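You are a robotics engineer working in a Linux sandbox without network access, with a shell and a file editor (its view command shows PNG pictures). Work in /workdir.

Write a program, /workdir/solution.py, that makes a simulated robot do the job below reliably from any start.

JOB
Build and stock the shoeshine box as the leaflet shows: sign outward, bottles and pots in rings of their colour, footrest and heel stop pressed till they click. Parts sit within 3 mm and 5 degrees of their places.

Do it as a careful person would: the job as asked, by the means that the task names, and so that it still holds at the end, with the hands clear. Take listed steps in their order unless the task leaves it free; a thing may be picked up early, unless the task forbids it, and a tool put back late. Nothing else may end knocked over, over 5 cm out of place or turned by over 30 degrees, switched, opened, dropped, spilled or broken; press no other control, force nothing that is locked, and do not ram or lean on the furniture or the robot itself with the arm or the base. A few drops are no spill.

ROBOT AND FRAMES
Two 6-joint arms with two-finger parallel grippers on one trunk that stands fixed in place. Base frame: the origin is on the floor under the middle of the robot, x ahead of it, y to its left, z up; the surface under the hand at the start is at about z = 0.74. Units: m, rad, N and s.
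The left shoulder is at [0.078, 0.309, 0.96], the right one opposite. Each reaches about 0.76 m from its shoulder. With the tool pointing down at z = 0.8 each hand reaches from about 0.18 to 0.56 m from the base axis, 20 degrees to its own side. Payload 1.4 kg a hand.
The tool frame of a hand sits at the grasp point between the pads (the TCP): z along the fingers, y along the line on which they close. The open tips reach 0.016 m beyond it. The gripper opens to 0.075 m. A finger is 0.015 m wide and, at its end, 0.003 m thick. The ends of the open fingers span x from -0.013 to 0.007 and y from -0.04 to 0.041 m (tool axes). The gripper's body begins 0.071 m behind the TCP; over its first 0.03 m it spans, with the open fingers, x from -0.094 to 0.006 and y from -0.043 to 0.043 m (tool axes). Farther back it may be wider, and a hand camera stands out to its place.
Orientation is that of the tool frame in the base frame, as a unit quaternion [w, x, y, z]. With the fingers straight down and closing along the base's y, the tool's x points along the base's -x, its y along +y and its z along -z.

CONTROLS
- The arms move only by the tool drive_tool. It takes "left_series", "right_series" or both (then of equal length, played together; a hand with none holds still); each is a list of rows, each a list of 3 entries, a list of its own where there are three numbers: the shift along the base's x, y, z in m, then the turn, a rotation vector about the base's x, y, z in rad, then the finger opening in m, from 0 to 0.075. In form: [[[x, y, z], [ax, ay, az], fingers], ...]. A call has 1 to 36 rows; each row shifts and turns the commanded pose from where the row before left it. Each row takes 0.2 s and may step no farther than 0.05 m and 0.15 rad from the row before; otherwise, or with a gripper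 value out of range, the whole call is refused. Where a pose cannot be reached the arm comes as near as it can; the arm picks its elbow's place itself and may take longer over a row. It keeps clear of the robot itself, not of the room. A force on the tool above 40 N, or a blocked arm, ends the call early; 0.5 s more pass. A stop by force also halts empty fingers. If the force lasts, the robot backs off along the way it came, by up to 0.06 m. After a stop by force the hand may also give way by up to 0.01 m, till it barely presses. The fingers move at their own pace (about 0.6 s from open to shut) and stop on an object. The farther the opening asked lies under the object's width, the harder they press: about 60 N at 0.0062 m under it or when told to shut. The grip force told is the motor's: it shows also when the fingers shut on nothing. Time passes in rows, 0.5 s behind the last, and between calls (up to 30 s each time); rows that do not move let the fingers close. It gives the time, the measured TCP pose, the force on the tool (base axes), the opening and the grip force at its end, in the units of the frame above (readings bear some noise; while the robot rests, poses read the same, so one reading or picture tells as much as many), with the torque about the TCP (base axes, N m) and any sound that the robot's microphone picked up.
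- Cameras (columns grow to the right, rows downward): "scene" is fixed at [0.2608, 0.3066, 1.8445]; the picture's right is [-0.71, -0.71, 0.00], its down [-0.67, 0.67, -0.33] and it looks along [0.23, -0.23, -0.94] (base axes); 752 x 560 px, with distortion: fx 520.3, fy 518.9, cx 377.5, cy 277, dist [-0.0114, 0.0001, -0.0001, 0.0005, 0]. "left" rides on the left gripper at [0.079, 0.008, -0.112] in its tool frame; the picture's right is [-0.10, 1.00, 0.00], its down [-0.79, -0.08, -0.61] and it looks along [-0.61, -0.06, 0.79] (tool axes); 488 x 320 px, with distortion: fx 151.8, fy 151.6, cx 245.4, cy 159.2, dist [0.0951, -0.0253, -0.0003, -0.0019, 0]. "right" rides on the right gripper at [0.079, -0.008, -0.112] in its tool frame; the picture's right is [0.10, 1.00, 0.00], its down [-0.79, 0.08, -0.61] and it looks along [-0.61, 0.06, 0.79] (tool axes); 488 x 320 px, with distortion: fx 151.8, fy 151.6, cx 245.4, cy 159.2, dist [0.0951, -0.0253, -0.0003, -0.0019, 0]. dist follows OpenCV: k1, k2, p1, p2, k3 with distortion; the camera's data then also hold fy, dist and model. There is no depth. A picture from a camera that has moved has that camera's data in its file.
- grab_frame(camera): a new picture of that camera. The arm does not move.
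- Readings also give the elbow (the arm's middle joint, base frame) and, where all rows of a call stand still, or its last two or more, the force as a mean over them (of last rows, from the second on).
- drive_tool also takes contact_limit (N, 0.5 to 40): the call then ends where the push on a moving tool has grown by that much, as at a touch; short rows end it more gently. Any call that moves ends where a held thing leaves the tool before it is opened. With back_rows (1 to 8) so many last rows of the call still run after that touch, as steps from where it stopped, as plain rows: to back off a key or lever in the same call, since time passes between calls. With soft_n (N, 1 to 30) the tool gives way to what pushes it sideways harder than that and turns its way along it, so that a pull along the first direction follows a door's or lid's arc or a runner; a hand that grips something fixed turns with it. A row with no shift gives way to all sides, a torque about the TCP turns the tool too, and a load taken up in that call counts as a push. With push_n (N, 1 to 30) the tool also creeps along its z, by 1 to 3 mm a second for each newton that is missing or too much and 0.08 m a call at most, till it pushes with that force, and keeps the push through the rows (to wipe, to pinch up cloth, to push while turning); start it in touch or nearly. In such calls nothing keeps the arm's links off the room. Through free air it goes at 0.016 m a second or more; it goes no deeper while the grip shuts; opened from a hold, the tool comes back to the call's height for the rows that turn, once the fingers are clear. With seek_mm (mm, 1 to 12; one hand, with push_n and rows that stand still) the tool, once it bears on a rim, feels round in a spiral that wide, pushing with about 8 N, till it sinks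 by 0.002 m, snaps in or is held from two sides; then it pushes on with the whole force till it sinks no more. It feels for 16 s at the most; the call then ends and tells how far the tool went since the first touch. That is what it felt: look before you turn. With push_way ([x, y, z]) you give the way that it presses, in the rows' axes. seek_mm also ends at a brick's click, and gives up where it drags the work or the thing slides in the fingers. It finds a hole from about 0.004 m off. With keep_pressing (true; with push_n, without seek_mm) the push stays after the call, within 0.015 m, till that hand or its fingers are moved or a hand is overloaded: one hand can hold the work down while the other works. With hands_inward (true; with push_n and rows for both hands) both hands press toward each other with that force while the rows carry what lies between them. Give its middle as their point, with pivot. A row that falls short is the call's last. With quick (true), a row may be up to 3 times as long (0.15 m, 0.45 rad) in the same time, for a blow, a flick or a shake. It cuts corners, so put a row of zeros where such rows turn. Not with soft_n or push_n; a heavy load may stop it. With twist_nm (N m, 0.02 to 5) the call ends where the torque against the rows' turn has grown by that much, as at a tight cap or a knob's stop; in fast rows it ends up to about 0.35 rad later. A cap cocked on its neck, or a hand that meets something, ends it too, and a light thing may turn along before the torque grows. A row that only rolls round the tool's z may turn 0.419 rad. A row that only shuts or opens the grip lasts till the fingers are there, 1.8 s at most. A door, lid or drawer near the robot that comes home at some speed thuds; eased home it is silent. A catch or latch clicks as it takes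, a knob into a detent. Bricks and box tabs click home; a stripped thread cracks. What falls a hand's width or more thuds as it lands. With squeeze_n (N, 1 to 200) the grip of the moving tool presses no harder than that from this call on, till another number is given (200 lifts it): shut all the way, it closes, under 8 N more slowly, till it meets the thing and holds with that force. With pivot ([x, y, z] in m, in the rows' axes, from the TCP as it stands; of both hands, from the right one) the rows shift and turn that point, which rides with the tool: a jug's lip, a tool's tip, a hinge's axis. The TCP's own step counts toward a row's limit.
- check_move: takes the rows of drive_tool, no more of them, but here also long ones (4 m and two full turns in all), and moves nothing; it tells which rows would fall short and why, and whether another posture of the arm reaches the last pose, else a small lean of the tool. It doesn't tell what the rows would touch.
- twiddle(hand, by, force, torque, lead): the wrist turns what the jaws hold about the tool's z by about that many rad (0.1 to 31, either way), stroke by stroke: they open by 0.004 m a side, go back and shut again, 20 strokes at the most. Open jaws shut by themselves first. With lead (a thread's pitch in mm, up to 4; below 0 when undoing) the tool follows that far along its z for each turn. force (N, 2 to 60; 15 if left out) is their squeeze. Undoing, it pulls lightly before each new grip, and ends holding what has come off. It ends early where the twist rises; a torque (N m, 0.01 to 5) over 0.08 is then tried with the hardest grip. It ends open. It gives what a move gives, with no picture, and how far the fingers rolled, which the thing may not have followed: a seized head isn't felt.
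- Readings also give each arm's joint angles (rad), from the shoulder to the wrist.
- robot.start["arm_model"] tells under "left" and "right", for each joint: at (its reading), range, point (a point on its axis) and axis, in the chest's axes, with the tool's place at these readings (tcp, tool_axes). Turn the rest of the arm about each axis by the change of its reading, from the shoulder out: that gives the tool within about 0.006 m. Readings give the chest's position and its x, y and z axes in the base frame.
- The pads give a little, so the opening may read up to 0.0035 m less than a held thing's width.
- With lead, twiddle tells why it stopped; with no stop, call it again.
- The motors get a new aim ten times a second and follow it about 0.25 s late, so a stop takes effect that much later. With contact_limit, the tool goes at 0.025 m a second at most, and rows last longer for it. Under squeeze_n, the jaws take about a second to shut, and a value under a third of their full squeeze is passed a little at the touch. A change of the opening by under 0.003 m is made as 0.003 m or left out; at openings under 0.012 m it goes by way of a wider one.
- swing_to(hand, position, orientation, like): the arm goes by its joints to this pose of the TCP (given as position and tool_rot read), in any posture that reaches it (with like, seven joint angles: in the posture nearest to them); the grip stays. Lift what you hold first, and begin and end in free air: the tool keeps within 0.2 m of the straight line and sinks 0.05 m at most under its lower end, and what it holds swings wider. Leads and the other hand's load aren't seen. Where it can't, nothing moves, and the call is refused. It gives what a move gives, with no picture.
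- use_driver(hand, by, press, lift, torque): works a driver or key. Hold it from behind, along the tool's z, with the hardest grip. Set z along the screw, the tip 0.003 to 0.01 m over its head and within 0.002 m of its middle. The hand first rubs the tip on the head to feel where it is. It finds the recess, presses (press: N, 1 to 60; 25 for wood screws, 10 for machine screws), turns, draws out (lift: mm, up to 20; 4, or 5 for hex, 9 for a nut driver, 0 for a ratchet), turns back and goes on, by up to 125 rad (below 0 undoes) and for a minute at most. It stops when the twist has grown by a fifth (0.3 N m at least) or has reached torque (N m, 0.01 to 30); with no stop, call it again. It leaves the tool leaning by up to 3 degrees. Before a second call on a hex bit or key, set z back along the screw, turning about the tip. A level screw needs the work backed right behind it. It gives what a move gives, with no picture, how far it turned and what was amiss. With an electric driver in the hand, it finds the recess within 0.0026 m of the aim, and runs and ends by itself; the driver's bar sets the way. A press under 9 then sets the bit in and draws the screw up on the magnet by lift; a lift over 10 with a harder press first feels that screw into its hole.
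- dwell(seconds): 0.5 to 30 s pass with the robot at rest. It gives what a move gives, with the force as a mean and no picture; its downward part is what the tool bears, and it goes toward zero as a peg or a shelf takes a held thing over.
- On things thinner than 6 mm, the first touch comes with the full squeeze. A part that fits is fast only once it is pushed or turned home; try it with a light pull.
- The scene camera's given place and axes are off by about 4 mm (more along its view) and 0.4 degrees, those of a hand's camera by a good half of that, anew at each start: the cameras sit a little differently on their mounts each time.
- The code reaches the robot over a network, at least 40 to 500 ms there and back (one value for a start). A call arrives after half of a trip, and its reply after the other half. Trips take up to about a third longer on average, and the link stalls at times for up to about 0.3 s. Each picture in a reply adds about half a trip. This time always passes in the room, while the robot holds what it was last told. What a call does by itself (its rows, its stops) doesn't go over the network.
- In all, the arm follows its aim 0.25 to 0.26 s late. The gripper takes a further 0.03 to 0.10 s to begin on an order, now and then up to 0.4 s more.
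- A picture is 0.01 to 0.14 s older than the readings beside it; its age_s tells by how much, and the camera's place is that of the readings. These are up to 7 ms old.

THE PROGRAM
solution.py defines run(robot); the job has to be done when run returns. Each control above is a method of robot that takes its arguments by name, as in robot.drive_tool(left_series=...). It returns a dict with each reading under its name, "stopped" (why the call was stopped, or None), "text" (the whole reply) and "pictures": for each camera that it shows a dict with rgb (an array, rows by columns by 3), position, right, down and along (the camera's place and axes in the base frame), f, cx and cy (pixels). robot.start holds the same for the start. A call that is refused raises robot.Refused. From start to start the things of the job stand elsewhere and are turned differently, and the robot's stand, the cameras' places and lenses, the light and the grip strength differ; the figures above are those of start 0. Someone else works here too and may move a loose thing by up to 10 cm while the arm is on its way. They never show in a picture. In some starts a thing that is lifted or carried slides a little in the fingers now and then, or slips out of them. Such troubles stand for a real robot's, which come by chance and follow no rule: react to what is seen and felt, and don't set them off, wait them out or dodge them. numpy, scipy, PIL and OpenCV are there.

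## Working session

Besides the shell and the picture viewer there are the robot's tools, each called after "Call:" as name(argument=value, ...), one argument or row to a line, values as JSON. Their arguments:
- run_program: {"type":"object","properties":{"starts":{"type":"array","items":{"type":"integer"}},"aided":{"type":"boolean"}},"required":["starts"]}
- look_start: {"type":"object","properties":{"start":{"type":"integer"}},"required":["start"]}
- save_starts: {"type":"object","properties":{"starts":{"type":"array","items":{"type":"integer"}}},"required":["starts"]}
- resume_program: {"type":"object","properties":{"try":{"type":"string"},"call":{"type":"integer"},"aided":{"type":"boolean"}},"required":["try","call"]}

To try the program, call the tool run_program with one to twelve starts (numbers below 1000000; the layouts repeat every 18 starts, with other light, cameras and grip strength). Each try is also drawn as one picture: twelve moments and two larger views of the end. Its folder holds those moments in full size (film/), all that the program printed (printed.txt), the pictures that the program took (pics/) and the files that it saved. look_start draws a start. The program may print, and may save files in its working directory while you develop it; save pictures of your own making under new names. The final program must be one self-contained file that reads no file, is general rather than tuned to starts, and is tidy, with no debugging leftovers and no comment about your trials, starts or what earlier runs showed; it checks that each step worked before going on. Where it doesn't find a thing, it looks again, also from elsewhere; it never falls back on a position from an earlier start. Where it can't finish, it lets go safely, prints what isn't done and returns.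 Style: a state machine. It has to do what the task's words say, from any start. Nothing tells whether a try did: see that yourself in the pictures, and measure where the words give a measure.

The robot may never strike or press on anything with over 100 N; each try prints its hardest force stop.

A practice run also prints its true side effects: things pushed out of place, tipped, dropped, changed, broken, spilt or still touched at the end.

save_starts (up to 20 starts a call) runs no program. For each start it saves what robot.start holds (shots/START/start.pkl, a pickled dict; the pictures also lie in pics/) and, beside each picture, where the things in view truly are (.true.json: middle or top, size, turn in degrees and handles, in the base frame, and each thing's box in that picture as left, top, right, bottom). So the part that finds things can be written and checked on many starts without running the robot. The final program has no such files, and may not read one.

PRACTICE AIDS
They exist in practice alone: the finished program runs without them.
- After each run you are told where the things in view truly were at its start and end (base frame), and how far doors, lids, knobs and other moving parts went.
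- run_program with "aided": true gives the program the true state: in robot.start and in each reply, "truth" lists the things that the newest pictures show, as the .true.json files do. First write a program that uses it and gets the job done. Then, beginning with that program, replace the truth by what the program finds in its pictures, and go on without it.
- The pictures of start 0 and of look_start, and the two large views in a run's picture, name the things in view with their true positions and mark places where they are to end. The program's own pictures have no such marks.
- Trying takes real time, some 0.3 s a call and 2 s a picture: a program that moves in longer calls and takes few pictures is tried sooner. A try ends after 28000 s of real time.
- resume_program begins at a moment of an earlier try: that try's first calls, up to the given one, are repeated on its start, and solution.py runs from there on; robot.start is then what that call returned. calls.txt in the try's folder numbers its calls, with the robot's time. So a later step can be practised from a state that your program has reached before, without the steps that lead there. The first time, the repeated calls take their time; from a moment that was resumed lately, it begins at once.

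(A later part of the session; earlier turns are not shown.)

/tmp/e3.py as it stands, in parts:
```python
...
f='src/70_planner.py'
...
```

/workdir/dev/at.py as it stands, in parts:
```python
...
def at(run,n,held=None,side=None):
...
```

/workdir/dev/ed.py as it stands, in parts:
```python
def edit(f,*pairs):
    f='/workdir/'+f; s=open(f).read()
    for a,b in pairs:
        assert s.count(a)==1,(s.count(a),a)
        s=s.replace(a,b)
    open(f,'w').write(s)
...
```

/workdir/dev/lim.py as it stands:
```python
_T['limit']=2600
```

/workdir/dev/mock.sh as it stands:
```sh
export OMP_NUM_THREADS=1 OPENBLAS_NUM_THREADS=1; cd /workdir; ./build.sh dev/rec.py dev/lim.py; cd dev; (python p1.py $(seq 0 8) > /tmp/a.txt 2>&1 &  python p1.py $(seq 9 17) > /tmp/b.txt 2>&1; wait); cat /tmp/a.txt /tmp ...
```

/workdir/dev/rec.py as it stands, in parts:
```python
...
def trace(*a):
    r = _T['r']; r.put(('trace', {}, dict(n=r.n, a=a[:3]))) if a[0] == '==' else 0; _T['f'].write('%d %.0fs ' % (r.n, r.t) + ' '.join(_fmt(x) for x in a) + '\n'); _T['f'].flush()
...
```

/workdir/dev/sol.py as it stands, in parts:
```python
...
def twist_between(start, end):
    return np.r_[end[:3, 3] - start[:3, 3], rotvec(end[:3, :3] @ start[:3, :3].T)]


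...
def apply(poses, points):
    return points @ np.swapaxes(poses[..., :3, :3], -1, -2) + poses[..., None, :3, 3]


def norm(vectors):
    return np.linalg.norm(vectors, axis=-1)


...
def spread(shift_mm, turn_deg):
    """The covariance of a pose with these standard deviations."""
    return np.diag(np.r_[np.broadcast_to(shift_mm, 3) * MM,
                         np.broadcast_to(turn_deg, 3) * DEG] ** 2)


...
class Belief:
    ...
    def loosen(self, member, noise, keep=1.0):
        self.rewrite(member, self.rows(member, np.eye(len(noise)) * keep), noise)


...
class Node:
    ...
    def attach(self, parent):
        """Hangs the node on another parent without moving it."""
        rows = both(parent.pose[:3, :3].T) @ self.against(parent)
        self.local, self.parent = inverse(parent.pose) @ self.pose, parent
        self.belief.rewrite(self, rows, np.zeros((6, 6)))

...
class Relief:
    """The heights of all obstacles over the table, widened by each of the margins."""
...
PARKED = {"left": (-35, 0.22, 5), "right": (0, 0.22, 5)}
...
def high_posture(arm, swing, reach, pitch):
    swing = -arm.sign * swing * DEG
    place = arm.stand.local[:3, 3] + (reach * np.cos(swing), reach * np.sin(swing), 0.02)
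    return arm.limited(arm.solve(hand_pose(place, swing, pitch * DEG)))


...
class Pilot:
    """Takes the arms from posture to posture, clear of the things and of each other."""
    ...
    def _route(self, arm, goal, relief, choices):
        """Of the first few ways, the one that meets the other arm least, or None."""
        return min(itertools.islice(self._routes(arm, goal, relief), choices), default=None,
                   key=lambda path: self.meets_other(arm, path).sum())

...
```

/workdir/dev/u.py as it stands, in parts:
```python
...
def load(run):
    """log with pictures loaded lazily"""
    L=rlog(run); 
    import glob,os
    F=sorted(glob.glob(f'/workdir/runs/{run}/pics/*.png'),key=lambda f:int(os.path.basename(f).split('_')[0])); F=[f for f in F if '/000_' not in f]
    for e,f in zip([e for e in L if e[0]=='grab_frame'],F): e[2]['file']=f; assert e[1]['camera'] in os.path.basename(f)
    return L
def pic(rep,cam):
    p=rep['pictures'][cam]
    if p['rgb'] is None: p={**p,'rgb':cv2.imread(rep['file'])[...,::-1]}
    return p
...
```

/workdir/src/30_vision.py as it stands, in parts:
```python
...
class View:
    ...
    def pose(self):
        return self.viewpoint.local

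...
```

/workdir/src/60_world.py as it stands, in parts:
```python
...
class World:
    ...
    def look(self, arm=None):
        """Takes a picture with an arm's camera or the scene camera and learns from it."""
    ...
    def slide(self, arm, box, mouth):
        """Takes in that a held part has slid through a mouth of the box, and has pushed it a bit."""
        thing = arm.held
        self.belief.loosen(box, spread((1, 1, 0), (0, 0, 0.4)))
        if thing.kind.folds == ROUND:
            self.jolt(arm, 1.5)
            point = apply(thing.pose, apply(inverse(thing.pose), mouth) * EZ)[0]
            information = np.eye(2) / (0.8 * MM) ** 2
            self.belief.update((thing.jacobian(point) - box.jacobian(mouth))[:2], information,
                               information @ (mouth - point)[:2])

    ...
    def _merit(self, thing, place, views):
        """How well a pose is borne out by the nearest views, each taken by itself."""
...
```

```bash
cd /workdir/dev && cat at.py u.py rec.py; ls ../ | head -30; awk 'length>100 && !/#DEV/ {print FILENAME": "FNR}' ../src/*.py
```

```text
# world as believed at a call of a run
from u import *; import sol as S
S.trace=lambda *a: None
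def at(run,n,held=None,side=None):
    L=rlog(run); b=[e for k,_,e in L if k=='belief' and e['n']<=n][-1]
    W=S.World(Stub(L[0][2])); W.table=b['table']
    for m,P in b['things'].items(): t=W.things[m]; t.local=P; t.known=True; t.home=P
    for a,P in zip(W.arms,b.get('stands',[])): a.stand.local=P
    for a,(q,gap,cl,err,band) in zip(W.arms,b['arms']):
        a.errors=err.copy(); a.angles=q-a._offsets(q); a.pose=a.tool(a.posture); a.reply={**a.reply,a.side+'_finger_gap':gap}; a.camera.local=cl
    if held: a=W.arms[side]; W.things[held].attach(a); a.held=W.things[held]
    return W
import pickle, numpy as np, cv2, json, sys, time
np.set_printoptions(precision=2,suppress=True,linewidth=170)
def rlog(r):
    out=[]
    with open(f'/workdir/runs/{r}/log.pkl','rb') as f:
        while True:
            try: out.append(pickle.load(f))
            except Exception: return out
def wr(n,im): cv2.imwrite(f'/workdir/v/{n}.png',np.ascontiguousarray(np.clip(im,0,255).astype(np.uint8)[...,::-1]))
def tile(ims,cols):
    h=max(i.shape[0] for i in ims);w=max(i.shape[1] for i in ims);rows=(len(ims)+cols-1)//cols
    M=np.zeros((rows*h,cols*w,3),np.uint8)
    for k,i in enumerate(ims): M[k//cols*h:k//cols*h+i.shape[0],k%cols*w:k%cols*w+i.shape[1]]=i
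    return M
class Stub:
    def __init__(s,start): s.start=start
def moves(L,S):
    """yields (side, chain, q0, cmds, q1, kw, reply) of each drive call"""
    r=Stub(L[0][2]); b=S.Belief(); A={h:S.Arm(r,h,b) for h in('left','right')}
    for n,kw,rep in L[1:]:
        if n!='drive_tool': continue
        for h,a in A.items():
            q0=a.angles; a.reply=rep; a.angles=a.solve(a._read_tool())
            if h+'_series' in kw:
                C=[a.command]
                for row in kw[h+'_series']: C.append(S.nudged(C[-1],np.r_[row[0],row[1]]))
                a.command=a._read_tool() if rep['stopped'] else C[-1]
                yield h,a,q0,a.solve(np.array(C)),a.angles,kw,rep
TN={'box frame':'frame','well deck':'deck','buffing brush':'brush','round dauber':'dauber','end panel':'end panel','pillar':'pillar'}
def tname(t): return TN.get(t['name'],t['name'].replace(' dye','').replace(' cream',''))
def tpose(S,t): return S.pose(np.array(t['centre'])*(1,1,0)+(0,0,t['foot_top_z'][0]))@S.turned(S.EZ,np.radians(t['yaw']))
class Replay:
    def __init__(s,L): s.start=L[0][2]; s.next=None
    def grab_frame(s,camera): return s.next
def replay(S,L,W,r):
    """yields (view, reply) for each logged picture"""
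    for n,kw,rep in L[1:]:
        if n=='drive_tool':
            for a in W.arms:
                if a.side+'_series' in kw: a.note(rep)
        elif n=='grab_frame':
            r.next=rep; yield W.look({a.side:a for a in W.arms}.get(kw['camera'])),rep
def draw(S,view,things,k=2,box=None,hide=None,robot=False):
    im=cv2.resize(view.rgb.astype(np.uint8),None,fx=k,fy=k,interpolation=cv2.INTER_CUBIC)
    for t in things:
        sh,P=(t.shape,t.pose) if hasattr(t,'shape') else t
        o=S.Outline(sh,view.eye(P)); o.keep(view.shows(o.point,sh,P,view.hiders(sh,P,hide.bodies(t)+view.robot_bodies) if hide else []))
        for u in view.project(S.apply(P,o.point)):
            x,y=np.rint((u+.5)*k-.5).astype(int)
            if 0<=y<im.shape[0] and 0<=x<im.shape[1]: im[y,x]=(0,255,0)
    if robot:
        m=cv2.resize(view.cover(view.robot_bodies).astype(np.uint8),None,fx=k,fy=k,interpolation=0); im[(m-cv2.erode(m,np.ones((3,3))))>0]=(255,0,255)
    if box is not None:
        x0,y0,x1,y1=(np.array(box)*k).astype(int); im=im[max(y0,0):y1,max(x0,0):x1]
    return im[::-1,::-1] if view.size[1]==320 else im
SURV=['006_start0']+[f'014_start{i}' for i in (19,21,22,26,27,29,31,34)]
def truth_world(S,L,cov=None):
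    r=Replay(L); W=S.World(r); T={}
    for n,kw,rep in L:
        for t in rep.get('truth',[]): T[(tname(t),)+(tuple(t['centre']) if tname(t) in('dauber','end panel','pillar') else ())]=t
    for k,t in T.items():
        th=[x for x in W.things.values() if x.name.startswith(k[0]) and not x.known][0]
        th.reset(W.ground,tpose(S,t),S.spread((.3,.3,.1),(.02,.02,.3)) if cov is None else cov); th.known=True; th.true=tpose(S,t)
    return r,W
def ortho(S,view,P,x0,x1,y0,y1,res,tick=10):
    xs=np.arange(x0,x1,res);ys=np.arange(y1,y0,-res); X=np.stack([*np.meshgrid(xs,ys),np.zeros((len(ys),len(xs)))],-1)*1e-3
    im=np.clip(S.sample(view.rgb,view.project(S.apply(P,X)),cv2.INTER_CUBIC),0,255).astype(np.uint8).copy()
    for x in np.arange(np.ceil(x0/tick)*tick,x1,tick):
        for y in np.arange(np.ceil(y0/tick)*tick,y1,tick):
            big=x%(5*tick)==0 and y%(5*tick)==0
            cv2.circle(im,(int(round((x-x0)/res)),int(round((y1-y)/res))),2 if x==y==0 else int(big),(255,0,0) if big else (0,255,0),-1)
    return im
def tw(S,run):
    L=rlog(run); r,W=truth_world(S,L)
    for v,rep in replay(S,L,W,r): pass
    return W
def load(run):
    """log with pictures loaded lazily"""
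    L=rlog(run); 
    import glob,os
    F=sorted(glob.glob(f'/workdir/runs/{run}/pics/*.png'),key=lambda f:int(os.path.basename(f).split('_')[0])); F=[f for f in F if '/000_' not in f]
    for e,f in zip([e for e in L if e[0]=='grab_frame'],F): e[2]['file']=f; assert e[1]['camera'] in os.path.basename(f)
    return L
def pic(rep,cam):
    p=rep['pictures'][cam]
    if p['rgb'] is None: p={**p,'rgb':cv2.imread(rep['file'])[...,::-1]}
    return p
class VP:
    def __init__(s,P): s.local=P
def bview(S,L,n):
    """(view, belief, reply) of the picture of call n as logged"""
    kw,rep=[(e[1],e[2]) for e in L if e[0]=='grab_frame' and e[2]['n']==n][0]
    b=[e[2] for e in L if e[0]=='belief' and e[2]['n']==n][0]
    return S.View(pic(rep,kw['camera']),VP(b['cam']),n),b,rep
_CAT={}
def cat(S):
    if not _CAT: _CAT.update(S.catalogue())
    return _CAT
class Feed:
    def __init__(s,L): s.start=L[0][2]; s.g=iter([e for e in L if e[0]=='grab_frame']); s.n=0; s.truth=[]
    def grab_frame(s,camera):
        _,kw,rep=next(s.g); assert kw['camera']==camera; s.n=rep['n']; s.truth=rep.get('truth',[]); return {**rep,'pictures':{camera:pic(rep,camera)}}
def ops(S,L):
    """replays the world operations; yields (W, feed, state, thing, op name)"""
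    r=Feed(L); W=S.World(r); st=(None,None); A={a.side:a for a in W.arms}
    dec=lambda a: {'#arm':lambda:A[a[1]],'#thing':lambda:W.things[a[1]],'#ground':lambda:W.ground}[a[0]]() if isinstance(a,tuple) and a and isinstance(a[0],str) and a[0][0]=='#' else a
    for n,kw,rep in L[1:]:
        if n=='drive_tool':
            for a in W.arms:
                if a.side+'_series' in kw: a.note(rep)
        elif n=='dwell':
            for a in W.arms: a.note(rep)
        elif n=='trace': st=rep['a'][1:]
        elif n=='op':
            try: getattr(W,rep['name'])(*map(dec,rep['args']),**{k:dec(x) for k,x in rep['kw'].items()})
            except StopIteration: return
            yield W,r,st[0],st[1],rep['name']
def true_of(S,truth,th):
    c=[t for t in truth if th.name.startswith(tname(t))]; t=min(c,key=lambda t:S.norm(t['centre']-th.middle),default=None)
    return t if t and S.norm(t['centre']-th.middle)<0.03 else None


# ---- dev wrapper
import pickle as _pickle, time as _time, traceback as _tb
_real_run = run
_T = {}
def _fmt(a):
    if isinstance(a, (float, np.floating)): return '%.2f' % a
    if isinstance(a, (np.ndarray, list)) and len(a) and not isinstance(a[0], str): return '[' + ' '.join('%.*f' % (1 if abs(np.asarray(a, float)).max() > 1.5 else 2, x) for x in np.ravel(a)) + ']'
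    return str(a)
def trace(*a):
    r = _T['r']; r.put(('trace', {}, dict(n=r.n, a=a[:3]))) if a[0] == '==' else 0; _T['f'].write('%d %.0fs ' % (r.n, r.t) + ' '.join(_fmt(x) for x in a) + '\n'); _T['f'].flush()
_TN = {'box frame': 'frame', 'well deck': 'deck', 'buffing brush': 'brush', 'round dauber': 'dauber'}
def _true(th):
    c = [t for t in _T['r'].truth if th.name.startswith(_TN.get(t['name'], t['name'].replace(' dye', '').replace(' cream', '')))]
    t = min(c, key=lambda t: norm(t['centre'] - th.middle), default=None)
    return t if t and norm(t['centre'] - th.middle) < 0.03 else None
def report(job):
    g = job.things[job.step.guide if job.hop.final else 'frame']; a, b = _true(job.thing), _true(g)
    sd = np.sqrt(np.diag(job.world.belief.doubt(job.thing.against(g))))[:3] / MM
    f = job.world.views[-1].fits.get(job.thing)
    o = 'sd' + _fmt(sd) + (' fit %.2f' % f.support if f else ' nofit')
    if a and b: o += ' err' + _fmt((job.thing.middle - g.middle - a['centre'] + b['centre']) / MM + 1e-9) + ' tilt %s' % a['tilt']
    return o
def cheat(job):
    t = _true(job.frame)
    if t and job.frame.pose[:2, 0] @ [np.cos(t['yaw'] * DEG), np.sin(t['yaw'] * DEG)] < 0:
        trace('CHEAT flip'); job.world.turn_round(job.frame)
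def seen(world, view, arm):
    _T['r'].put(('belief', {}, dict(n=_T['r'].n, cam=view.pose, side=arm and arm.side, things={t.name: t.pose for t in world.known()}, table=world.table, stands=[a.stand.local for a in world.arms],
        arms=[(a.posture, a.gap, a.camera.local, a.errors.copy(), a.band.copy()) for a in world.arms],
        fits={t.name: (f.pose, f.support, f.fill, f.shown, f.moved) for t, f in view.fits.items() if f})))
    bad = ['%s %s%.2f/%.2f/%.2f' % (t.name, 'moved ' * int(f.moved), f.support, f.fill, f.shown) for t, f in view.fits.items() if f and (f.moved or not f.good and (f.shown > .5 or t.parent in world.arms))]
    if bad: trace('   view', arm and arm.side, ', '.join(bad))
def _enc(a): return ('#arm', a.side) if isinstance(a, Arm) else ('#thing', a.name) if isinstance(a, Thing) else ('#ground', 0) if isinstance(a, Ground) else a
def _wrap(name):
    f = getattr(World, name)
    def g(self, *a, **kw):
        top = not _T.get('depth'); _T['depth'] = _T.get('depth', 0) + 1
        if top: _T['r'].put(('op', {}, dict(name=name, args=[_enc(x) for x in a], kw={k: _enc(x) for k, x in kw.items()})))
        try: return f(self, *a, **kw)
        finally: _T['depth'] -= 1
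    setattr(World, name, g)
for _n in 'forget look confirm find_again find_all take leave lose turn_round pin write_off'.split():
    if hasattr(World, _n): _wrap(_n)
class _Rec:
    def __init__(s, robot):
        s._r = robot; s.Refused = robot.Refused; s.start = robot.start; s.truth = robot.start.get('truth', []); s.t = 0
        s.f = open('log.pkl', 'wb'); s.n = 0; s.put(('start', {}, robot.start))
    def put(s, e):
        if e[0] == 'grab_frame': e = (e[0], e[1], {**e[2], 'n': s.n, 'pictures': {k: {**p, 'rgb': None} for k, p in e[2]['pictures'].items()}})
        _pickle.dump(e, s.f); s.f.flush()
    def __getattr__(s, name):
        def call(**kw):
            r = getattr(s._r, name)(**kw); s.n += 1; s.put((name, kw, r)); s.t = r.get('time_s', s.t)
            if name == 'grab_frame': s.truth = r.get('truth', [])
            else:
                x = [l for l in r['text'].split('\n') if l.strip() and not l.startswith(('left_', 'right_', 'chest', 'time_s', 'left joints', 'right joints', 'stops so far'))]
                if x: trace('   text', ' / '.join(x)[:200])
            if s.t > _T.get('limit', 2500): raise SystemError('dev time limit')
            return r
        return call
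def run(robot):
    r = _T['r'] = _Rec(robot); _T['f'] = open('trace.txt', 'w'); t = _time.time(); c = _time.process_time()
    try: _real_run(r)
    except Exception: print('limit' if r.t > _T['limit'] else _tb.format_exc()[-700:])
    print('calls', r.n, 'real %.0f cpu %.0f' % (_time.time() - t, _time.process_time() - c))
build.sh
dev
lt.py
mont.py
pics
runs
shots
solution.py
src
start0
v
../src/60_world.py: 180
```

```bash
cd /workdir/dev && python - <<'EOF'
from ed import *
edit('src/60_world.py',('"""Takes in that a held part has slid through a mouth of the box, and has pushed it a bit."""','"""Takes in that a held part has slid through a mouth of the box, pushing it a little."""'))
edit('dev/rec.py',('pin write_off','pin write_off jolt slide'))
EOF
cd .. && ./build.sh dev/rec.py dev/lim.py && cd dev && export OMP_NUM_THREADS=1 OPENBLAS_NUM_THREADS=1 && ./t.sh 032_start37 0 2000 "LOWER dauber" 80 | head -3; cat > t8.py <<'EOF'
from at import *
import re
tr=open('/workdir/runs/032_start37/trace.txt').read().split('\n')
n=int([l for l in tr if 'LOWER dauber' in l][1].split()[0])
L=load('032_start37'); b=[e for k,_,e in L if k=='belief' and e['n']<=n][-1]
name=[l for l in tr if 'LOWER dauber' in l][1].split('LOWER ')[1]
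side=int(b['side']=='right')
W=at('032_start37',n,name,side); T=W.things; a=W.arms[side]
for m in ('deck','sign panel','long panel','red pot'): T[m].attach(T['frame']); T[m].seated=True
W.belief.loosen(T[name],S.spread(1,1),keep=0.)
for st in S.STEPS:
    if 'dauber' in st.name:
        P=T['frame'].pose@st.seat; m=S.apply(P,st.depth*1e-3*S.EZ)[0]
        if S.norm((m-T[name].middle)[:2])<0.015:
            p0=T[name].pose; W.slide(a,T['frame'],m); print(S.twist_between(p0,T[name].pose)*1e3)
kw,rep=[(e[1],e[2]) for e in L if e[0]=='grab_frame' and e[2]['n']==b['n']][0]
W.robot.grab_frame=lambda camera: {'pictures':{camera:pic(rep,camera)}}
v=W.look(a); print({t.name:(round(f.support,2),t.misses,t.last_seen) for t,f in v.fits.items() if f})
print(W._merit(T['frame'],T['frame'].pose,[v]))
P=S.Pilot(W); print(len(P._route(a,S.high_posture(a,*S.PARKED[a.side]),S.Relief(W,a.held),1)))
EOF
python t8.py
```

```text
[ 0.84 -0.09  0.24  0.51 -1.26 -0.93]
{'deck': (np.float64(0.22), 0, 0), 'rack': (np.float64(0.01), 0, 0), 'footrest': (np.float64(0.02), 1, 0), 'red pot': (np.float64(0.13), 0, 0), 'black pot': (np.float64(0.27), 1, 0), 'brush': (np.float64(0.27), 1, 0), 'brown bottle': (np.float64(0.18), 1, 0), 'black bottle': (np.float64(0.0), 0, 0), 'white bottle': (np.float64(0.16), 1, 0), 'pillar 1': (np.float64(0.22), 0, 0), 'pillar 2': (np.float64(0.26), 1, 0), 'dauber 1': (np.float64(0.71), 0, 1), 'dauber 2': (np.float64(0.26), 1, 0), 'block': (np.float64(0.26), 0, 0), 'heel stop': (np.float64(0.0), 1, 0)}
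0.0
8
```

Call:
run_program(
  starts=[5,42,38,37,39,61,62,63,64,65,66,68],
  aided=true,
)

```text
start 5: the program ran to its end; ended at 1356 s after 722 calls; force stops 0; side effects: none; picture: runs/033_start5/film.png
truly, at the start (base frame, m): box frame middle [0.486, 0.185, 0.811], turned -84.0 degrees; sign panel middle [0.555, 0.485, 0.765], turned -90.0 degrees; long panel middle [0.635, 0.485, 0.765], turned -90.0 degrees; end panel middle [0.595, 0.56, 0.765], turned -90.0 degrees; end panel middle [0.595, 0.41, 0.765], turned -90.0 degrees; brown dye bottle middle [0.488, -0.174, 0.787], turned -83.0 degrees; black dye bottle middle [0.629, 0.023, 0.787], turned 47.0 degrees; white dye bottle middle [0.577, 0.007, 0.787], turned 90.0 degrees; round dauber middle [0.379, -0.026, 0.788], turned 107.0 degrees; round dauber middle [0.505, 0.006, 0.788], turned -64.0 degrees; black cream pot middle [0.652, -0.249, 0.777], turned 15.0 degrees; red cream pot middle [0.425, -0.172, 0.777], turned 134.0 degrees; brown cream pot middle [0.419, -0.244, 0.777], turned 156.0 degrees; well deck middle [0.405, 0.485, 0.76], turned -90.0 degrees; buffing brush middle [0.524, -0.109, 0.755], turned -8.0 degrees; pillar middle [0.316, -0.006, 0.775], turned -107.0 degrees
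truly, at the end (base frame, m): box frame middle [0.486, 0.186, 0.811], turned -84.0 degrees; sign panel middle [0.416, 0.179, 0.773], turned -84.0 degrees; end panel middle [0.498, 0.068, 0.773], turned -174.0 degrees; end panel middle [0.474, 0.303, 0.773], turned 6.0 degrees; brown dye bottle middle [0.431, 0.263, 0.799], turned -58.0 degrees; black dye bottle middle [0.437, 0.218, 0.799], turned 73.0 degrees; white dye bottle middle [0.44, 0.171, 0.799], turned 113.0 degrees; round dauber middle [0.444, 0.127, 0.8], turned 138.0 degrees; round dauber middle [0.447, 0.09, 0.8], turned -6.0 degrees; black cream pot middle [0.522, 0.253, 0.789], turned 136.0 degrees; red cream pot middle [0.53, 0.191, 0.789], turned -166.0 degrees; brown cream pot middle [0.535, 0.13, 0.789], turned 112.0 degrees; well deck middle [0.485, 0.186, 0.798], turned -84.0 degrees; buffing brush middle [0.485, 0.186, 0.812], turned -84.0 degrees; pillar middle [0.477, 0.27, 0.837], turned -77.0 degrees; pillar middle [0.494, 0.101, 0.837], turned 130.0 degrees
The box is built and stocked.
calls 722 real 2107 cpu 281

start 42: the program ran to its end; ended at 1289 s after 690 calls; force stops 0; side effects: none; picture: runs/033_start42/film.png
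truly, at the start (base frame, m): box frame middle [0.447, 0.137, 0.811], turned -89.0 degrees; sign panel middle [0.505, 0.435, 0.765], turned -90.0 degrees; long panel middle [0.585, 0.435, 0.765], turned -90.0 degrees; end panel middle [0.545, 0.51, 0.765], turned -90.0 degrees; end panel middle [0.545, 0.36, 0.765], turned -90.0 degrees; brown dye bottle middle [0.317, -0.144, 0.787], turned -80.0 degrees; black dye bottle middle [0.451, -0.329, 0.787], turned -51.0 degrees; white dye bottle middle [0.45, -0.188, 0.787], turned -10.0 degrees; round dauber middle [0.53, -0.065, 0.788], turned 33.0 degrees; round dauber middle [0.636, -0.176, 0.788], turned 82.0 degrees; black cream pot middle [0.55, -0.319, 0.777], turned 178.0 degrees; red cream pot middle [0.585, 0.094, 0.777], turned -11.0 degrees; brown cream pot middle [0.633, -0.029, 0.777], turned -7.0 degrees; well deck middle [0.355, 0.435, 0.76], turned -90.0 degrees; buffing brush middle [0.334, -0.281, 0.755], turned -164.0 degrees; pillar middle [0.286, -0.051, 0.775], turned -20.0 degrees
truly, at the end (base frame, m): box frame middle [0.447, 0.137, 0.811], turned -89.0 degrees; sign panel middle [0.377, 0.137, 0.773], turned -89.0 degrees; end panel middle [0.449, 0.019, 0.773], turned -180.0 degrees; end panel middle [0.445, 0.255, 0.773], turned 1.0 degrees; brown dye bottle middle [0.398, 0.219, 0.799], turned -36.0 degrees; black dye bottle middle [0.401, 0.172, 0.799], turned 7.0 degrees; white dye bottle middle [0.4, 0.125, 0.799], turned 15.0 degrees; round dauber middle [0.4, 0.082, 0.8], turned 80.0 degrees; round dauber middle [0.4, 0.044, 0.8], turned 148.0 degrees; black cream pot middle [0.489, 0.198, 0.789], turned -110.0 degrees; red cream pot middle [0.49, 0.138, 0.789], turned 12.0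 degrees; brown cream pot middle [0.49, 0.076, 0.789], turned -80.0 degrees; well deck middle [0.446, 0.137, 0.798], turned -89.0 degrees; buffing brush middle [0.448, 0.136, 0.812], turned -90.0 degrees; pillar middle [0.446, 0.222, 0.837], turned 7.0 degrees; pillar middle [0.448, 0.052, 0.837], turned -92.0 degrees
The box is built and stocked.
calls 690 real 2002 cpu 247

start 38: the program ran to its end; ended at 1400 s after 767 calls; force stops 0; side effects: none; picture: runs/033_start38/film.png
truly, at the start (base frame, m): box frame middle [0.456, 0.15, 0.811], turned -92.0 degrees; sign panel middle [0.505, 0.485, 0.765], turned -90.0 degrees; long panel middle [0.585, 0.485, 0.765], turned -90.0 degrees; end panel middle [0.545, 0.56, 0.765], turned -90.0 degrees; end panel middle [0.545, 0.41, 0.765], turned -90.0 degrees; brown dye bottle middle [0.253, -0.146, 0.787], turned 98.0 degrees; black dye bottle middle [0.484, -0.125, 0.787], turned -121.0 degrees; white dye bottle middle [0.315, -0.105, 0.787], turned 24.0 degrees; round dauber middle [0.281, -0.007, 0.788], turned -26.0 degrees; round dauber middle [0.377, -0.031, 0.788], turned 121.0 degrees; black cream pot middle [0.597, 0.298, 0.777], turned -81.0 degrees; red cream pot middle [0.415, -0.103, 0.777], turned 144.0 degrees; brown cream pot middle [0.637, -0.196, 0.777], turned 170.0 degrees; well deck middle [0.355, 0.485, 0.76], turned -90.0 degrees; buffing brush middle [0.289, -0.307, 0.755], turned 82.0 degrees; pillar middle [0.623, 0.16, 0.775], turned 55.0 degrees
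truly, at the end (base frame, m): box frame middle [0.456, 0.15, 0.811], turned -92.0 degrees; sign panel middle [0.386, 0.154, 0.773], turned -93.0 degrees; end panel middle [0.451, 0.033, 0.773], turned 178.0 degrees; end panel middle [0.461, 0.268, 0.773], turned -2.0 degrees; brown dye bottle middle [0.413, 0.233, 0.799], turned 152.0 degrees; black dye bottle middle [0.412, 0.189, 0.799], turned -83.0 degrees; white dye bottle middle [0.411, 0.142, 0.799], turned -10.0 degrees; round dauber middle [0.405, 0.061, 0.8], turned -57.0 degrees; round dauber middle [0.406, 0.099, 0.8], turned 132.0 degrees; black cream pot middle [0.501, 0.211, 0.789], turned -106.0 degrees; red cream pot middle [0.501, 0.149, 0.789], turned 168.0 degrees; brown cream pot middle [0.496, 0.087, 0.789], turned 174.0 degrees; well deck middle [0.456, 0.15, 0.798], turned -92.0 degrees; buffing brush middle [0.454, 0.149, 0.812], turned 88.0 degrees; pillar middle [0.452, 0.066, 0.837], turned 42.0 degrees; pillar middle [0.46, 0.235, 0.837], turned -28.0 degrees
The box is built and stocked.
calls 767 real 2187 cpu 320

start 37: the program ran to its end; ended at 1534 s after 748 calls; force stops 0; side effects: none; picture: runs/033_start37/film.png
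truly, at the start (base frame, m): box frame middle [0.393, 0.065, 0.811], turned -89.0 degrees; sign panel middle [0.455, 0.385, 0.765], turned -90.0 degrees; long panel middle [0.535, 0.385, 0.765], turned -90.0 degrees; end panel middle [0.495, 0.46, 0.765], turned -90.0 degrees; end panel middle [0.495, 0.31, 0.765], turned -90.0 degrees; brown dye bottle middle [0.282, -0.4, 0.787], turned -58.0 degrees; black dye bottle middle [0.36, -0.351, 0.787], turned 110.0 degrees; white dye bottle middle [0.285, -0.22, 0.787], turned 39.0 degrees; round dauber middle [0.553, -0.026, 0.788], turned 133.0 degrees; round dauber middle [0.512, -0.112, 0.788], turned 156.0 degrees; black cream pot middle [0.543, 0.086, 0.777], turned 22.0 degrees; red cream pot middle [0.49, -0.194, 0.777], turned 101.0 degrees; brown cream pot middle [0.406, -0.164, 0.777], turned -91.0 degrees; well deck middle [0.305, 0.385, 0.76], turned -90.0 degrees; buffing brush middle [0.517, -0.375, 0.755], turned 171.0 degrees; pillar middle [0.34, -0.293, 0.775], turned -98.0 degrees
truly, at the end (base frame, m): box frame middle [0.393, 0.065, 0.811], turned -89.0 degrees; sign panel middle [0.323, 0.064, 0.773], turned -89.0 degrees; end panel middle [0.396, -0.053, 0.773], turned -179.0 degrees; brown dye bottle middle [0.344, 0.146, 0.799], turned -32.0 degrees; black dye bottle middle [0.345, 0.1, 0.799], turned -146.0 degrees; white dye bottle middle [0.347, 0.054, 0.799], turned 106.0 degrees; round dauber middle [0.347, -0.028, 0.8], turned -177.0 degrees; round dauber middle [0.349, 0.01, 0.8], turned -141.0 degrees; black cream pot middle [0.435, 0.129, 0.789], turned -3.0 degrees; red cream pot middle [0.436, 0.065, 0.789], turned 138.0 degrees; brown cream pot middle [0.438, 0.003,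 0.789], turned -60.0 degrees; well deck middle [0.392, 0.065, 0.798], turned -89.0 degrees; buffing brush middle [0.392, 0.064, 0.812], turned -89.0 degrees; pillar middle [0.391, 0.149, 0.837], turned -107.0 degrees; pillar middle [0.395, -0.021, 0.837], turned -68.0 degrees; footrest middle [0.393, 0.063, 0.881], turned -89.0 degrees
The box is built and stocked.
calls 748 real 2317 cpu 290

start 39: the program ran to its end; ended at 1436 s after 773 calls; force stops 0; side effects: none; picture: runs/033_start39/film.png
truly, at the start (base frame, m): box frame middle [0.441, 0.058, 0.811], turned -88.0 degrees; sign panel middle [0.505, 0.385, 0.765], turned -90.0 degrees; long panel middle [0.585, 0.385, 0.765], turned -90.0 degrees; end panel middle [0.545, 0.46, 0.765], turned -90.0 degrees; end panel middle [0.545, 0.31, 0.765], turned -90.0 degrees; brown dye bottle middle [0.271, -0.212, 0.787], turned 166.0 degrees; black dye bottle middle [0.264, -0.316, 0.787], turned -80.0 degrees; white dye bottle middle [0.484, -0.263, 0.787], turned 19.0 degrees; round dauber middle [0.529, -0.123, 0.788], turned -137.0 degrees; round dauber middle [0.309, -0.141, 0.788], turned 25.0 degrees; black cream pot middle [0.332, -0.299, 0.777], turned -93.0 degrees; red cream pot middle [0.646, -0.196, 0.777], turned 150.0 degrees; brown cream pot middle [0.619, -0.039, 0.777], turned 103.0 degrees; well deck middle [0.355, 0.385, 0.76], turned -90.0 degrees; buffing brush middle [0.393, -0.233, 0.755], turned 83.0 degrees; pillar middle [0.785, -0.134, 0.775], turned 57.0 degrees
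truly, at the end (base frame, m): box frame middle [0.44, 0.058, 0.811], turned -88.0 degrees; sign panel middle [0.37, 0.056, 0.773], turned -88.0 degrees; end panel middle [0.443, -0.06, 0.773], turned -178.0 degrees; brown dye bottle middle [0.392, 0.139, 0.799], turned -128.0 degrees; black dye bottle middle [0.393, 0.093, 0.799], turned -24.0 degrees; white dye bottle middle [0.395, 0.046, 0.799], turned 107.0 degrees; round dauber middle [0.395, -0.036, 0.8], turned -150.0 degrees; round dauber middle [0.394, 0.002, 0.8], turned 72.0 degrees; black cream pot middle [0.482, 0.12, 0.789], turned 59.0 degrees; red cream pot middle [0.483, 0.059, 0.789], turned -168.0 degrees; brown cream pot middle [0.486, -0.002, 0.789], turned 61.0 degrees; well deck middle [0.44, 0.057, 0.798], turned -88.0 degrees; buffing brush middle [0.441, 0.058, 0.812], turned 91.0 degrees; pillar middle [0.442, -0.027, 0.837], turned 73.0 degrees; pillar middle [0.438, 0.143, 0.837], turned -146.0 degrees; footrest middle [0.44, 0.056, 0.881], turned -89.0 degrees
The box is built and stocked.
calls 773 real 2170 cpu 255

start 61: the program ran to its end; ended at 1487 s after 741 calls; force stops 0; side effects: none; picture: runs/033_start61/film.png
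truly, at the start (base frame, m): box frame middle [0.435, 0.195, 0.811], turned -87.0 degrees; sign panel middle [0.505, 0.485, 0.765], turned -90.0 degrees; long panel middle [0.585, 0.485, 0.765], turned -90.0 degrees; end panel middle [0.545, 0.56, 0.765], turned -90.0 degrees; end panel middle [0.545, 0.41, 0.765], turned -90.0 degrees; brown dye bottle middle [0.327, -0.08, 0.787], turned 159.0 degrees; black dye bottle middle [0.589, -0.285, 0.787], turned 41.0 degrees; white dye bottle middle [0.606, -0.018, 0.787], turned 103.0 degrees; round dauber middle [0.419, -0.075, 0.788], turned 132.0 degrees; round dauber middle [0.345, -0.158, 0.788], turned -170.0 degrees; black cream pot middle [0.604, 0.086, 0.777], turned 6.0 degrees; red cream pot middle [0.36, -0.012, 0.777], turned 87.0 degrees; brown cream pot middle [0.249, -0.119, 0.777], turned 84.0 degrees; well deck middle [0.355, 0.485, 0.76], turned -90.0 degrees; buffing brush middle [0.441, -0.208, 0.755], turned 129.0 degrees; pillar middle [0.623, 0.211, 0.775], turned 132.0 degrees
truly, at the end (base frame, m): box frame middle [0.435, 0.196, 0.811], turned -88.0 degrees; sign panel middle [0.365, 0.193, 0.773], turned -88.0 degrees; end panel middle [0.439, 0.078, 0.773], turned -178.0 degrees; end panel middle [0.43, 0.313, 0.773], turned 2.0 degrees; brown dye bottle middle [0.385, 0.276, 0.799], turned -134.0 degrees; black dye bottle middle [0.387, 0.23, 0.799], turned 134.0 degrees; white dye bottle middle [0.389, 0.185, 0.799], turned 123.0 degrees; round dauber middle [0.39, 0.14, 0.8], turned 150.0 degrees; round dauber middle [0.392, 0.102, 0.8], turned -161.0 degrees; black cream pot middle [0.475, 0.259, 0.789], turned 14.0 degrees; red cream pot middle [0.478, 0.197, 0.789], turned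 146.0 degrees; brown cream pot middle [0.481, 0.135, 0.789], turned 147.0 degrees; well deck middle [0.435, 0.196, 0.798], turned -88.0 degrees; buffing brush middle [0.434, 0.194, 0.812], turned 92.0 degrees; pillar middle [0.432, 0.281, 0.837], turned 158.0 degrees; pillar middle [0.438, 0.11, 0.837], turned 156.0 degrees
The box is built and stocked.
calls 741 real 2355 cpu 267

start 62: the program ran to its end; ended at 1842 s after 1005 calls; force stops 0; side effects: none; picture: runs/033_start62/film.png
truly, at the start (base frame, m): box frame middle [0.44, 0.074, 0.811], turned -172.0 degrees; sign panel middle [0.455, 0.335, 0.765], turned -90.0 degrees; long panel middle [0.535, 0.335, 0.765], turned -90.0 degrees; end panel middle [0.495, 0.41, 0.765], turned -90.0 degrees; end panel middle [0.495, 0.26, 0.765], turned -90.0 degrees; brown dye bottle middle [0.432, -0.35, 0.787], turned 45.0 degrees; black dye bottle middle [0.291, -0.152, 0.787], turned -91.0 degrees; white dye bottle middle [0.33, -0.06, 0.787], turned 82.0 degrees; round dauber middle [0.301, -0.217, 0.788], turned 0.0 degrees; round dauber middle [0.593, -0.354, 0.788], turned 50.0 degrees; black cream pot middle [0.389, -0.198, 0.777], turned 129.0 degrees; red cream pot middle [0.627, -0.265, 0.777], turned -115.0 degrees; brown cream pot middle [0.38, -0.436, 0.777], turned 39.0 degrees; well deck middle [0.305, 0.335, 0.76], turned -90.0 degrees; buffing brush middle [0.289, -0.376, 0.755], turned 81.0 degrees; pillar middle [0.492, -0.215, 0.775], turned 179.0 degrees
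truly, at the end (base frame, m): box frame middle [0.441, 0.072, 0.811], turned -172.0 degrees; long panel middle [0.451, 0.003, 0.773], turned -172.0 degrees; end panel middle [0.324, 0.056, 0.773], turned 98.0 degrees; brown dye bottle middle [0.516, 0.129, 0.799], turned 54.0 degrees; black dye bottle middle [0.47, 0.123, 0.799], turned 55.0 degrees; white dye bottle middle [0.425, 0.115, 0.799], turned 168.0 degrees; round dauber middle [0.379, 0.11, 0.8], turned 8.0 degrees; round dauber middle [0.342, 0.105, 0.8], turned 144.0 degrees; black cream pot middle [0.508, 0.036, 0.789], turned -132.0 degrees; red cream pot middle [0.446, 0.028, 0.789], turned -64.0 degrees; brown cream pot middle [0.385, 0.02, 0.789], turned 52.0 degrees; well deck middle [0.441, 0.072, 0.798], turned -172.0 degrees; buffing brush middle [0.44, 0.071, 0.812], turned -172.0 degrees; pillar middle [0.525, 0.084, 0.837], turned -93.0 degrees; pillar middle [0.356, 0.06, 0.837], turned -175.0 degrees; footrest middle [0.44, 0.072, 0.881], turned -172.0 degrees
The box is built and stocked.
calls 1005 real 2776 cpu 324

start 63: the program ran to its end; ended at 1330 s after 733 calls; force stops 0; side effects: none; picture: runs/033_start63/film.png
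truly, at the start (base frame, m): box frame middle [0.454, 0.083, 0.811], turned 83.0 degrees; sign panel middle [0.455, 0.385, 0.765], turned -90.0 degrees; long panel middle [0.535, 0.385, 0.765], turned -90.0 degrees; end panel middle [0.495, 0.46, 0.765], turned -90.0 degrees; end panel middle [0.495, 0.31, 0.765], turned -90.0 degrees; brown dye bottle middle [0.323, -0.22, 0.787], turned 14.0 degrees; black dye bottle middle [0.258, -0.157, 0.787], turned 37.0 degrees; white dye bottle middle [0.3, -0.084, 0.787], turned 146.0 degrees; round dauber middle [0.228, -0.061, 0.788], turned -116.0 degrees; round dauber middle [0.502, -0.311, 0.788], turned 59.0 degrees; black cream pot middle [0.384, -0.28, 0.777], turned -113.0 degrees; red cream pot middle [0.469, -0.115, 0.777], turned 27.0 degrees; brown cream pot middle [0.676, -0.339, 0.777], turned 32.0 degrees; well deck middle [0.305, 0.385, 0.76], turned -90.0 degrees; buffing brush middle [0.306, -0.398, 0.755], turned -42.0 degrees; pillar middle [0.626, -0.214, 0.775], turned -80.0 degrees
truly, at the end (base frame, m): box frame middle [0.454, 0.083, 0.811], turned 82.0 degrees; long panel middle [0.384, 0.092, 0.773], turned 82.0 degrees; end panel middle [0.439, -0.033, 0.773], turned 172.0 degrees; brown dye bottle middle [0.488, -0.005, 0.799], turned 29.0 degrees; black dye bottle middle [0.494, 0.041, 0.799], turned 83.0 degrees; white dye bottle middle [0.501, 0.086, 0.799], turned -168.0 degrees; round dauber middle [0.505, 0.13, 0.8], turned -65.0 degrees; round dauber middle [0.51, 0.167, 0.8], turned 121.0 degrees; black cream pot middle [0.401, 0.027, 0.789], turned -3.0 degrees; red cream pot middle [0.411, 0.088, 0.789], turned 57.0 degrees; brown cream pot middle [0.418, 0.15, 0.789],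 turned 68.0 degrees; well deck middle [0.454, 0.083, 0.798], turned 82.0 degrees; buffing brush middle [0.453, 0.082, 0.812], turned 82.0 degrees; pillar middle [0.465, 0.167, 0.837], turned -32.0 degrees; pillar middle [0.443, -0.001, 0.837], turned -99.0 degrees; footrest middle [0.455, 0.085, 0.881], turned 83.0 degrees
The box is built and stocked.
calls 733 real 2082 cpu 238

start 64: the program ran to its end; ended at 1396 s after 746 calls; force stops 0; side effects: none; picture: runs/033_start64/film.png
truly, at the start (base frame, m): box frame middle [0.384, 0.013, 0.811], turned -85.0 degrees; sign panel middle [0.455, 0.335, 0.765], turned -90.0 degrees; long panel middle [0.535, 0.335, 0.765], turned -90.0 degrees; end panel middle [0.495, 0.41, 0.765], turned -90.0 degrees; end panel middle [0.495, 0.26, 0.765], turned -90.0 degrees; brown dye bottle middle [0.298, -0.342, 0.787], turned 94.0 degrees; black dye bottle middle [0.519, -0.125, 0.787], turned -71.0 degrees; white dye bottle middle [0.374, -0.239, 0.787], turned -92.0 degrees; round dauber middle [0.365, -0.17, 0.788], turned -75.0 degrees; round dauber middle [0.577, 0.093, 0.788], turned -96.0 degrees; black cream pot middle [0.429, -0.348, 0.777], turned -102.0 degrees; red cream pot middle [0.436, -0.182, 0.777], turned 175.0 degrees; brown cream pot middle [0.342, -0.416, 0.777], turned 114.0 degrees; well deck middle [0.305, 0.335, 0.76], turned -90.0 degrees; buffing brush middle [0.23, -0.184, 0.755], turned 122.0 degrees; pillar middle [0.236, -0.275, 0.775], turned 114.0 degrees
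truly, at the end (base frame, m): box frame middle [0.383, 0.013, 0.811], turned -85.0 degrees; sign panel middle [0.314, 0.007, 0.773], turned -85.0 degrees; end panel middle [0.394, -0.105, 0.773], turned 5.0 degrees; brown dye bottle middle [0.33, 0.09, 0.799], turned 128.0 degrees; black dye bottle middle [0.333, 0.045, 0.799], turned 18.0 degrees; white dye bottle middle [0.337, 0.0, 0.799], turned -5.0 degrees; round dauber middle [0.343, -0.044, 0.8], turned -72.0 degrees; round dauber middle [0.344, -0.082, 0.8], turned -133.0 degrees; black cream pot middle [0.422, 0.078, 0.789], turned -90.0 degrees; red cream pot middle [0.428, 0.017, 0.789], turned -174.0 degrees; brown cream pot middle [0.432, -0.046, 0.789], turned -171.0 degrees; well deck middle [0.383, 0.013, 0.798], turned -85.0 degrees; buffing brush middle [0.383, 0.011, 0.812], turned 94.0 degrees; pillar middle [0.391, -0.073, 0.837], turned 32.0 degrees; pillar middle [0.376, 0.097, 0.837], turned 26.0 degrees; footrest middle [0.384, 0.011, 0.881], turned -85.0 degrees
The box is built and stocked.
calls 746 real 2218 cpu 317

start 65: the program ran to its end; ended at 1822 s after 815 calls; force stops 0; side effects: none; picture: runs/033_start65/film.png
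truly, at the start (base frame, m): box frame middle [0.521, 0.035, 0.811], turned -99.0 degrees; sign panel middle [0.505, 0.335, 0.765], turned -90.0 degrees; long panel middle [0.585, 0.335, 0.765], turned -90.0 degrees; end panel middle [0.545, 0.41, 0.765], turned -90.0 degrees; end panel middle [0.545, 0.26, 0.765], turned -90.0 degrees; brown dye bottle middle [0.28, -0.183, 0.787], turned -94.0 degrees; black dye bottle middle [0.291, -0.266, 0.787], turned 93.0 degrees; white dye bottle middle [0.627, -0.28, 0.787], turned 169.0 degrees; round dauber middle [0.362, 0.056, 0.788], turned 115.0 degrees; round dauber middle [0.376, -0.246, 0.788], turned -154.0 degrees; black cream pot middle [0.609, -0.157, 0.777], turned -124.0 degrees; red cream pot middle [0.737, -0.292, 0.777], turned 98.0 degrees; brown cream pot middle [0.35, -0.128, 0.777], turned 17.0 degrees; well deck middle [0.355, 0.335, 0.76], turned -90.0 degrees; buffing brush middle [0.312, -0.436, 0.755], turned -59.0 degrees; pillar middle [0.436, -0.198, 0.775], turned 60.0 degrees
truly, at the end (base frame, m): box frame middle [0.52, 0.035, 0.811], turned -99.0 degrees; sign panel middle [0.451, 0.047, 0.773], turned -99.0 degrees; end panel middle [0.502, -0.081, 0.773], turned 171.0 degrees; end panel middle [0.538, 0.152, 0.773], turned -9.0 degrees; brown dye bottle middle [0.486, 0.123, 0.799], turned -55.0 degrees; black dye bottle middle [0.48, 0.078, 0.799], turned 142.0 degrees; white dye bottle middle [0.473, 0.032, 0.799], turned -108.0 degrees; round dauber middle [0.466, -0.012, 0.8], turned 65.0 degrees; round dauber middle [0.459, -0.049, 0.8], turned -88.0 degrees; black cream pot middle [0.573, 0.088, 0.789], turned -63.0 degrees; red cream pot middle [0.563, 0.027, 0.789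], turned 61.0 degrees; well deck middle [0.52, 0.035, 0.798], turned -99.0 degrees; buffing brush middle [0.52, 0.032, 0.812], turned 81.0 degrees; pillar middle [0.533, 0.12, 0.837], turned 56.0 degrees; pillar middle [0.507, -0.048, 0.837], turned 4.0 degrees; footrest middle [0.52, 0.034, 0.881], turned -99.0 degrees
The box is built and stocked.
calls 815 real 2672 cpu 288

start 66: the program ran to its end; ended at 552 s after 324 calls; force stops 0; side effects: sb front is still touched; picture: runs/033_start66/film.png
truly, at the start (base frame, m): box frame middle [0.455, 0.028, 0.811], turned -88.0 degrees; sign panel middle [0.505, 0.335, 0.765], turned -90.0 degrees; long panel middle [0.585, 0.335, 0.765], turned -90.0 degrees; end panel middle [0.545, 0.41, 0.765], turned -90.0 degrees; end panel middle [0.545, 0.26, 0.765], turned -90.0 degrees; brown dye bottle middle [0.631, -0.172, 0.787], turned 123.0 degrees; black dye bottle middle [0.547, -0.217, 0.787], turned -68.0 degrees; white dye bottle middle [0.508, -0.455, 0.787], turned -131.0 degrees; round dauber middle [0.426, -0.236, 0.788], turned 48.0 degrees; round dauber middle [0.463, -0.157, 0.788], turned 117.0 degrees; black cream pot middle [0.428, -0.314, 0.777], turned 145.0 degrees; red cream pot middle [0.284, -0.266, 0.777], turned -106.0 degrees; brown cream pot middle [0.709, -0.33, 0.777], turned 157.0 degrees; well deck middle [0.355, 0.335, 0.76], turned -90.0 degrees; buffing brush middle [0.33, -0.378, 0.755], turned -29.0 degrees; pillar middle [0.614, 0.054, 0.775], turned 131.0 degrees
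truly, at the end (base frame, m): box frame middle [0.455, 0.028, 0.811], turned -88.0 degrees; sign panel middle [0.394, 0.012, 0.823], turned -89.0 degrees; long panel middle [0.585, 0.335, 0.765], turned -90.0 degrees; end panel middle [0.545, 0.41, 0.765], turned -90.0 degrees; end panel middle [0.545, 0.26, 0.765], turned -90.0 degrees; brown dye bottle middle [0.631, -0.172, 0.787], turned 123.0 degrees; black dye bottle middle [0.547, -0.217, 0.787], turned -68.0 degrees; white dye bottle middle [0.508, -0.455, 0.787], turned -131.0 degrees; round dauber middle [0.426, -0.236, 0.788], turned 48.0 degrees; round dauber middle [0.463, -0.157, 0.788], turned 117.0 degrees; black cream pot middle [0.428, -0.314, 0.777], turned 145.0 degrees; red cream pot middle [0.284, -0.266, 0.777], turned -106.0 degrees; brown cream pot middle [0.709, -0.33, 0.777], turned 157.0 degrees; well deck middle [0.355, 0.335, 0.76], turned -90.0 degrees; buffing brush middle [0.33, -0.378, 0.755], turned -29.0 degrees; pillar middle [0.614, 0.054, 0.775], turned 131.0 degrees
Not done: sign panel, long panel, end panel 1, end panel 2, deck, red pot, black pot, brown pot, brown bottle, black bottle, white bottle, dauber 1, dauber 2, brush, pillar 1, pillar 2, footrest, heel stop (the right arm fell short).
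calls 317 real 771 cpu 66

start 68: the program ran to its end; ended at 1752 s after 880 calls; force stops 0; side effects: none; picture: runs/033_start68/film.png
truly, at the start (base frame, m): box frame middle [0.414, 0.027, 0.811], turned -100.0 degrees; sign panel middle [0.455, 0.335, 0.765], turned -90.0 degrees; long panel middle [0.535, 0.335, 0.765], turned -90.0 degrees; end panel middle [0.495, 0.41, 0.765], turned -90.0 degrees; end panel middle [0.495, 0.26, 0.765], turned -90.0 degrees; brown dye bottle middle [0.366, -0.224, 0.787], turned -170.0 degrees; black dye bottle middle [0.209, -0.318, 0.787], turned 180.0 degrees; white dye bottle middle [0.584, -0.176, 0.787], turned 28.0 degrees; round dauber middle [0.475, -0.19, 0.788], turned -168.0 degrees; round dauber middle [0.42, -0.187, 0.788], turned 49.0 degrees; black cream pot middle [0.565, 0.099, 0.777], turned -102.0 degrees; red cream pot middle [0.376, -0.32, 0.777], turned -166.0 degrees; brown cream pot middle [0.455, -0.363, 0.777], turned 70.0 degrees; well deck middle [0.305, 0.335, 0.76], turned -90.0 degrees; buffing brush middle [0.244, -0.154, 0.755], turned -132.0 degrees; pillar middle [0.556, -0.395, 0.775], turned -81.0 degrees
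truly, at the end (base frame, m): box frame middle [0.413, 0.027, 0.811], turned -100.0 degrees; end panel middle [0.393, -0.089, 0.773], turned -10.0 degrees; brown dye bottle middle [0.383, 0.115, 0.799], turned -177.0 degrees; black dye bottle middle [0.374, 0.072, 0.799], turned -146.0 degrees; white dye bottle middle [0.367, 0.024, 0.799], turned 108.0 degrees; round dauber middle [0.35, -0.056, 0.8], turned -96.0 degrees; round dauber middle [0.357, -0.018, 0.8], turned 96.0 degrees; black cream pot middle [0.467, 0.081, 0.789], turned -155.0 degrees; red cream pot middle [0.456, 0.019, 0.789], turned -131.0 degrees; brown cream pot middle [0.446, -0.043, 0.789], turned 150.0 degrees; well deck middle [0.413, 0.027, 0.798], turned -100.0 degrees; buffing brush middle [0.412, 0.026, 0.812], turned -99.0 degrees; pillar middle [0.398, -0.057, 0.837], turned -35.0 degrees; pillar middle [0.428, 0.111, 0.837], turned -51.0 degrees; footrest middle [0.413, 0.026, 0.881], turned -100.0 degrees; heel stop middle [0.42, 0.067, 0.892], turned -100.0 degrees
The box is built and stocked.
calls 880 real 2726 cpu 344
```

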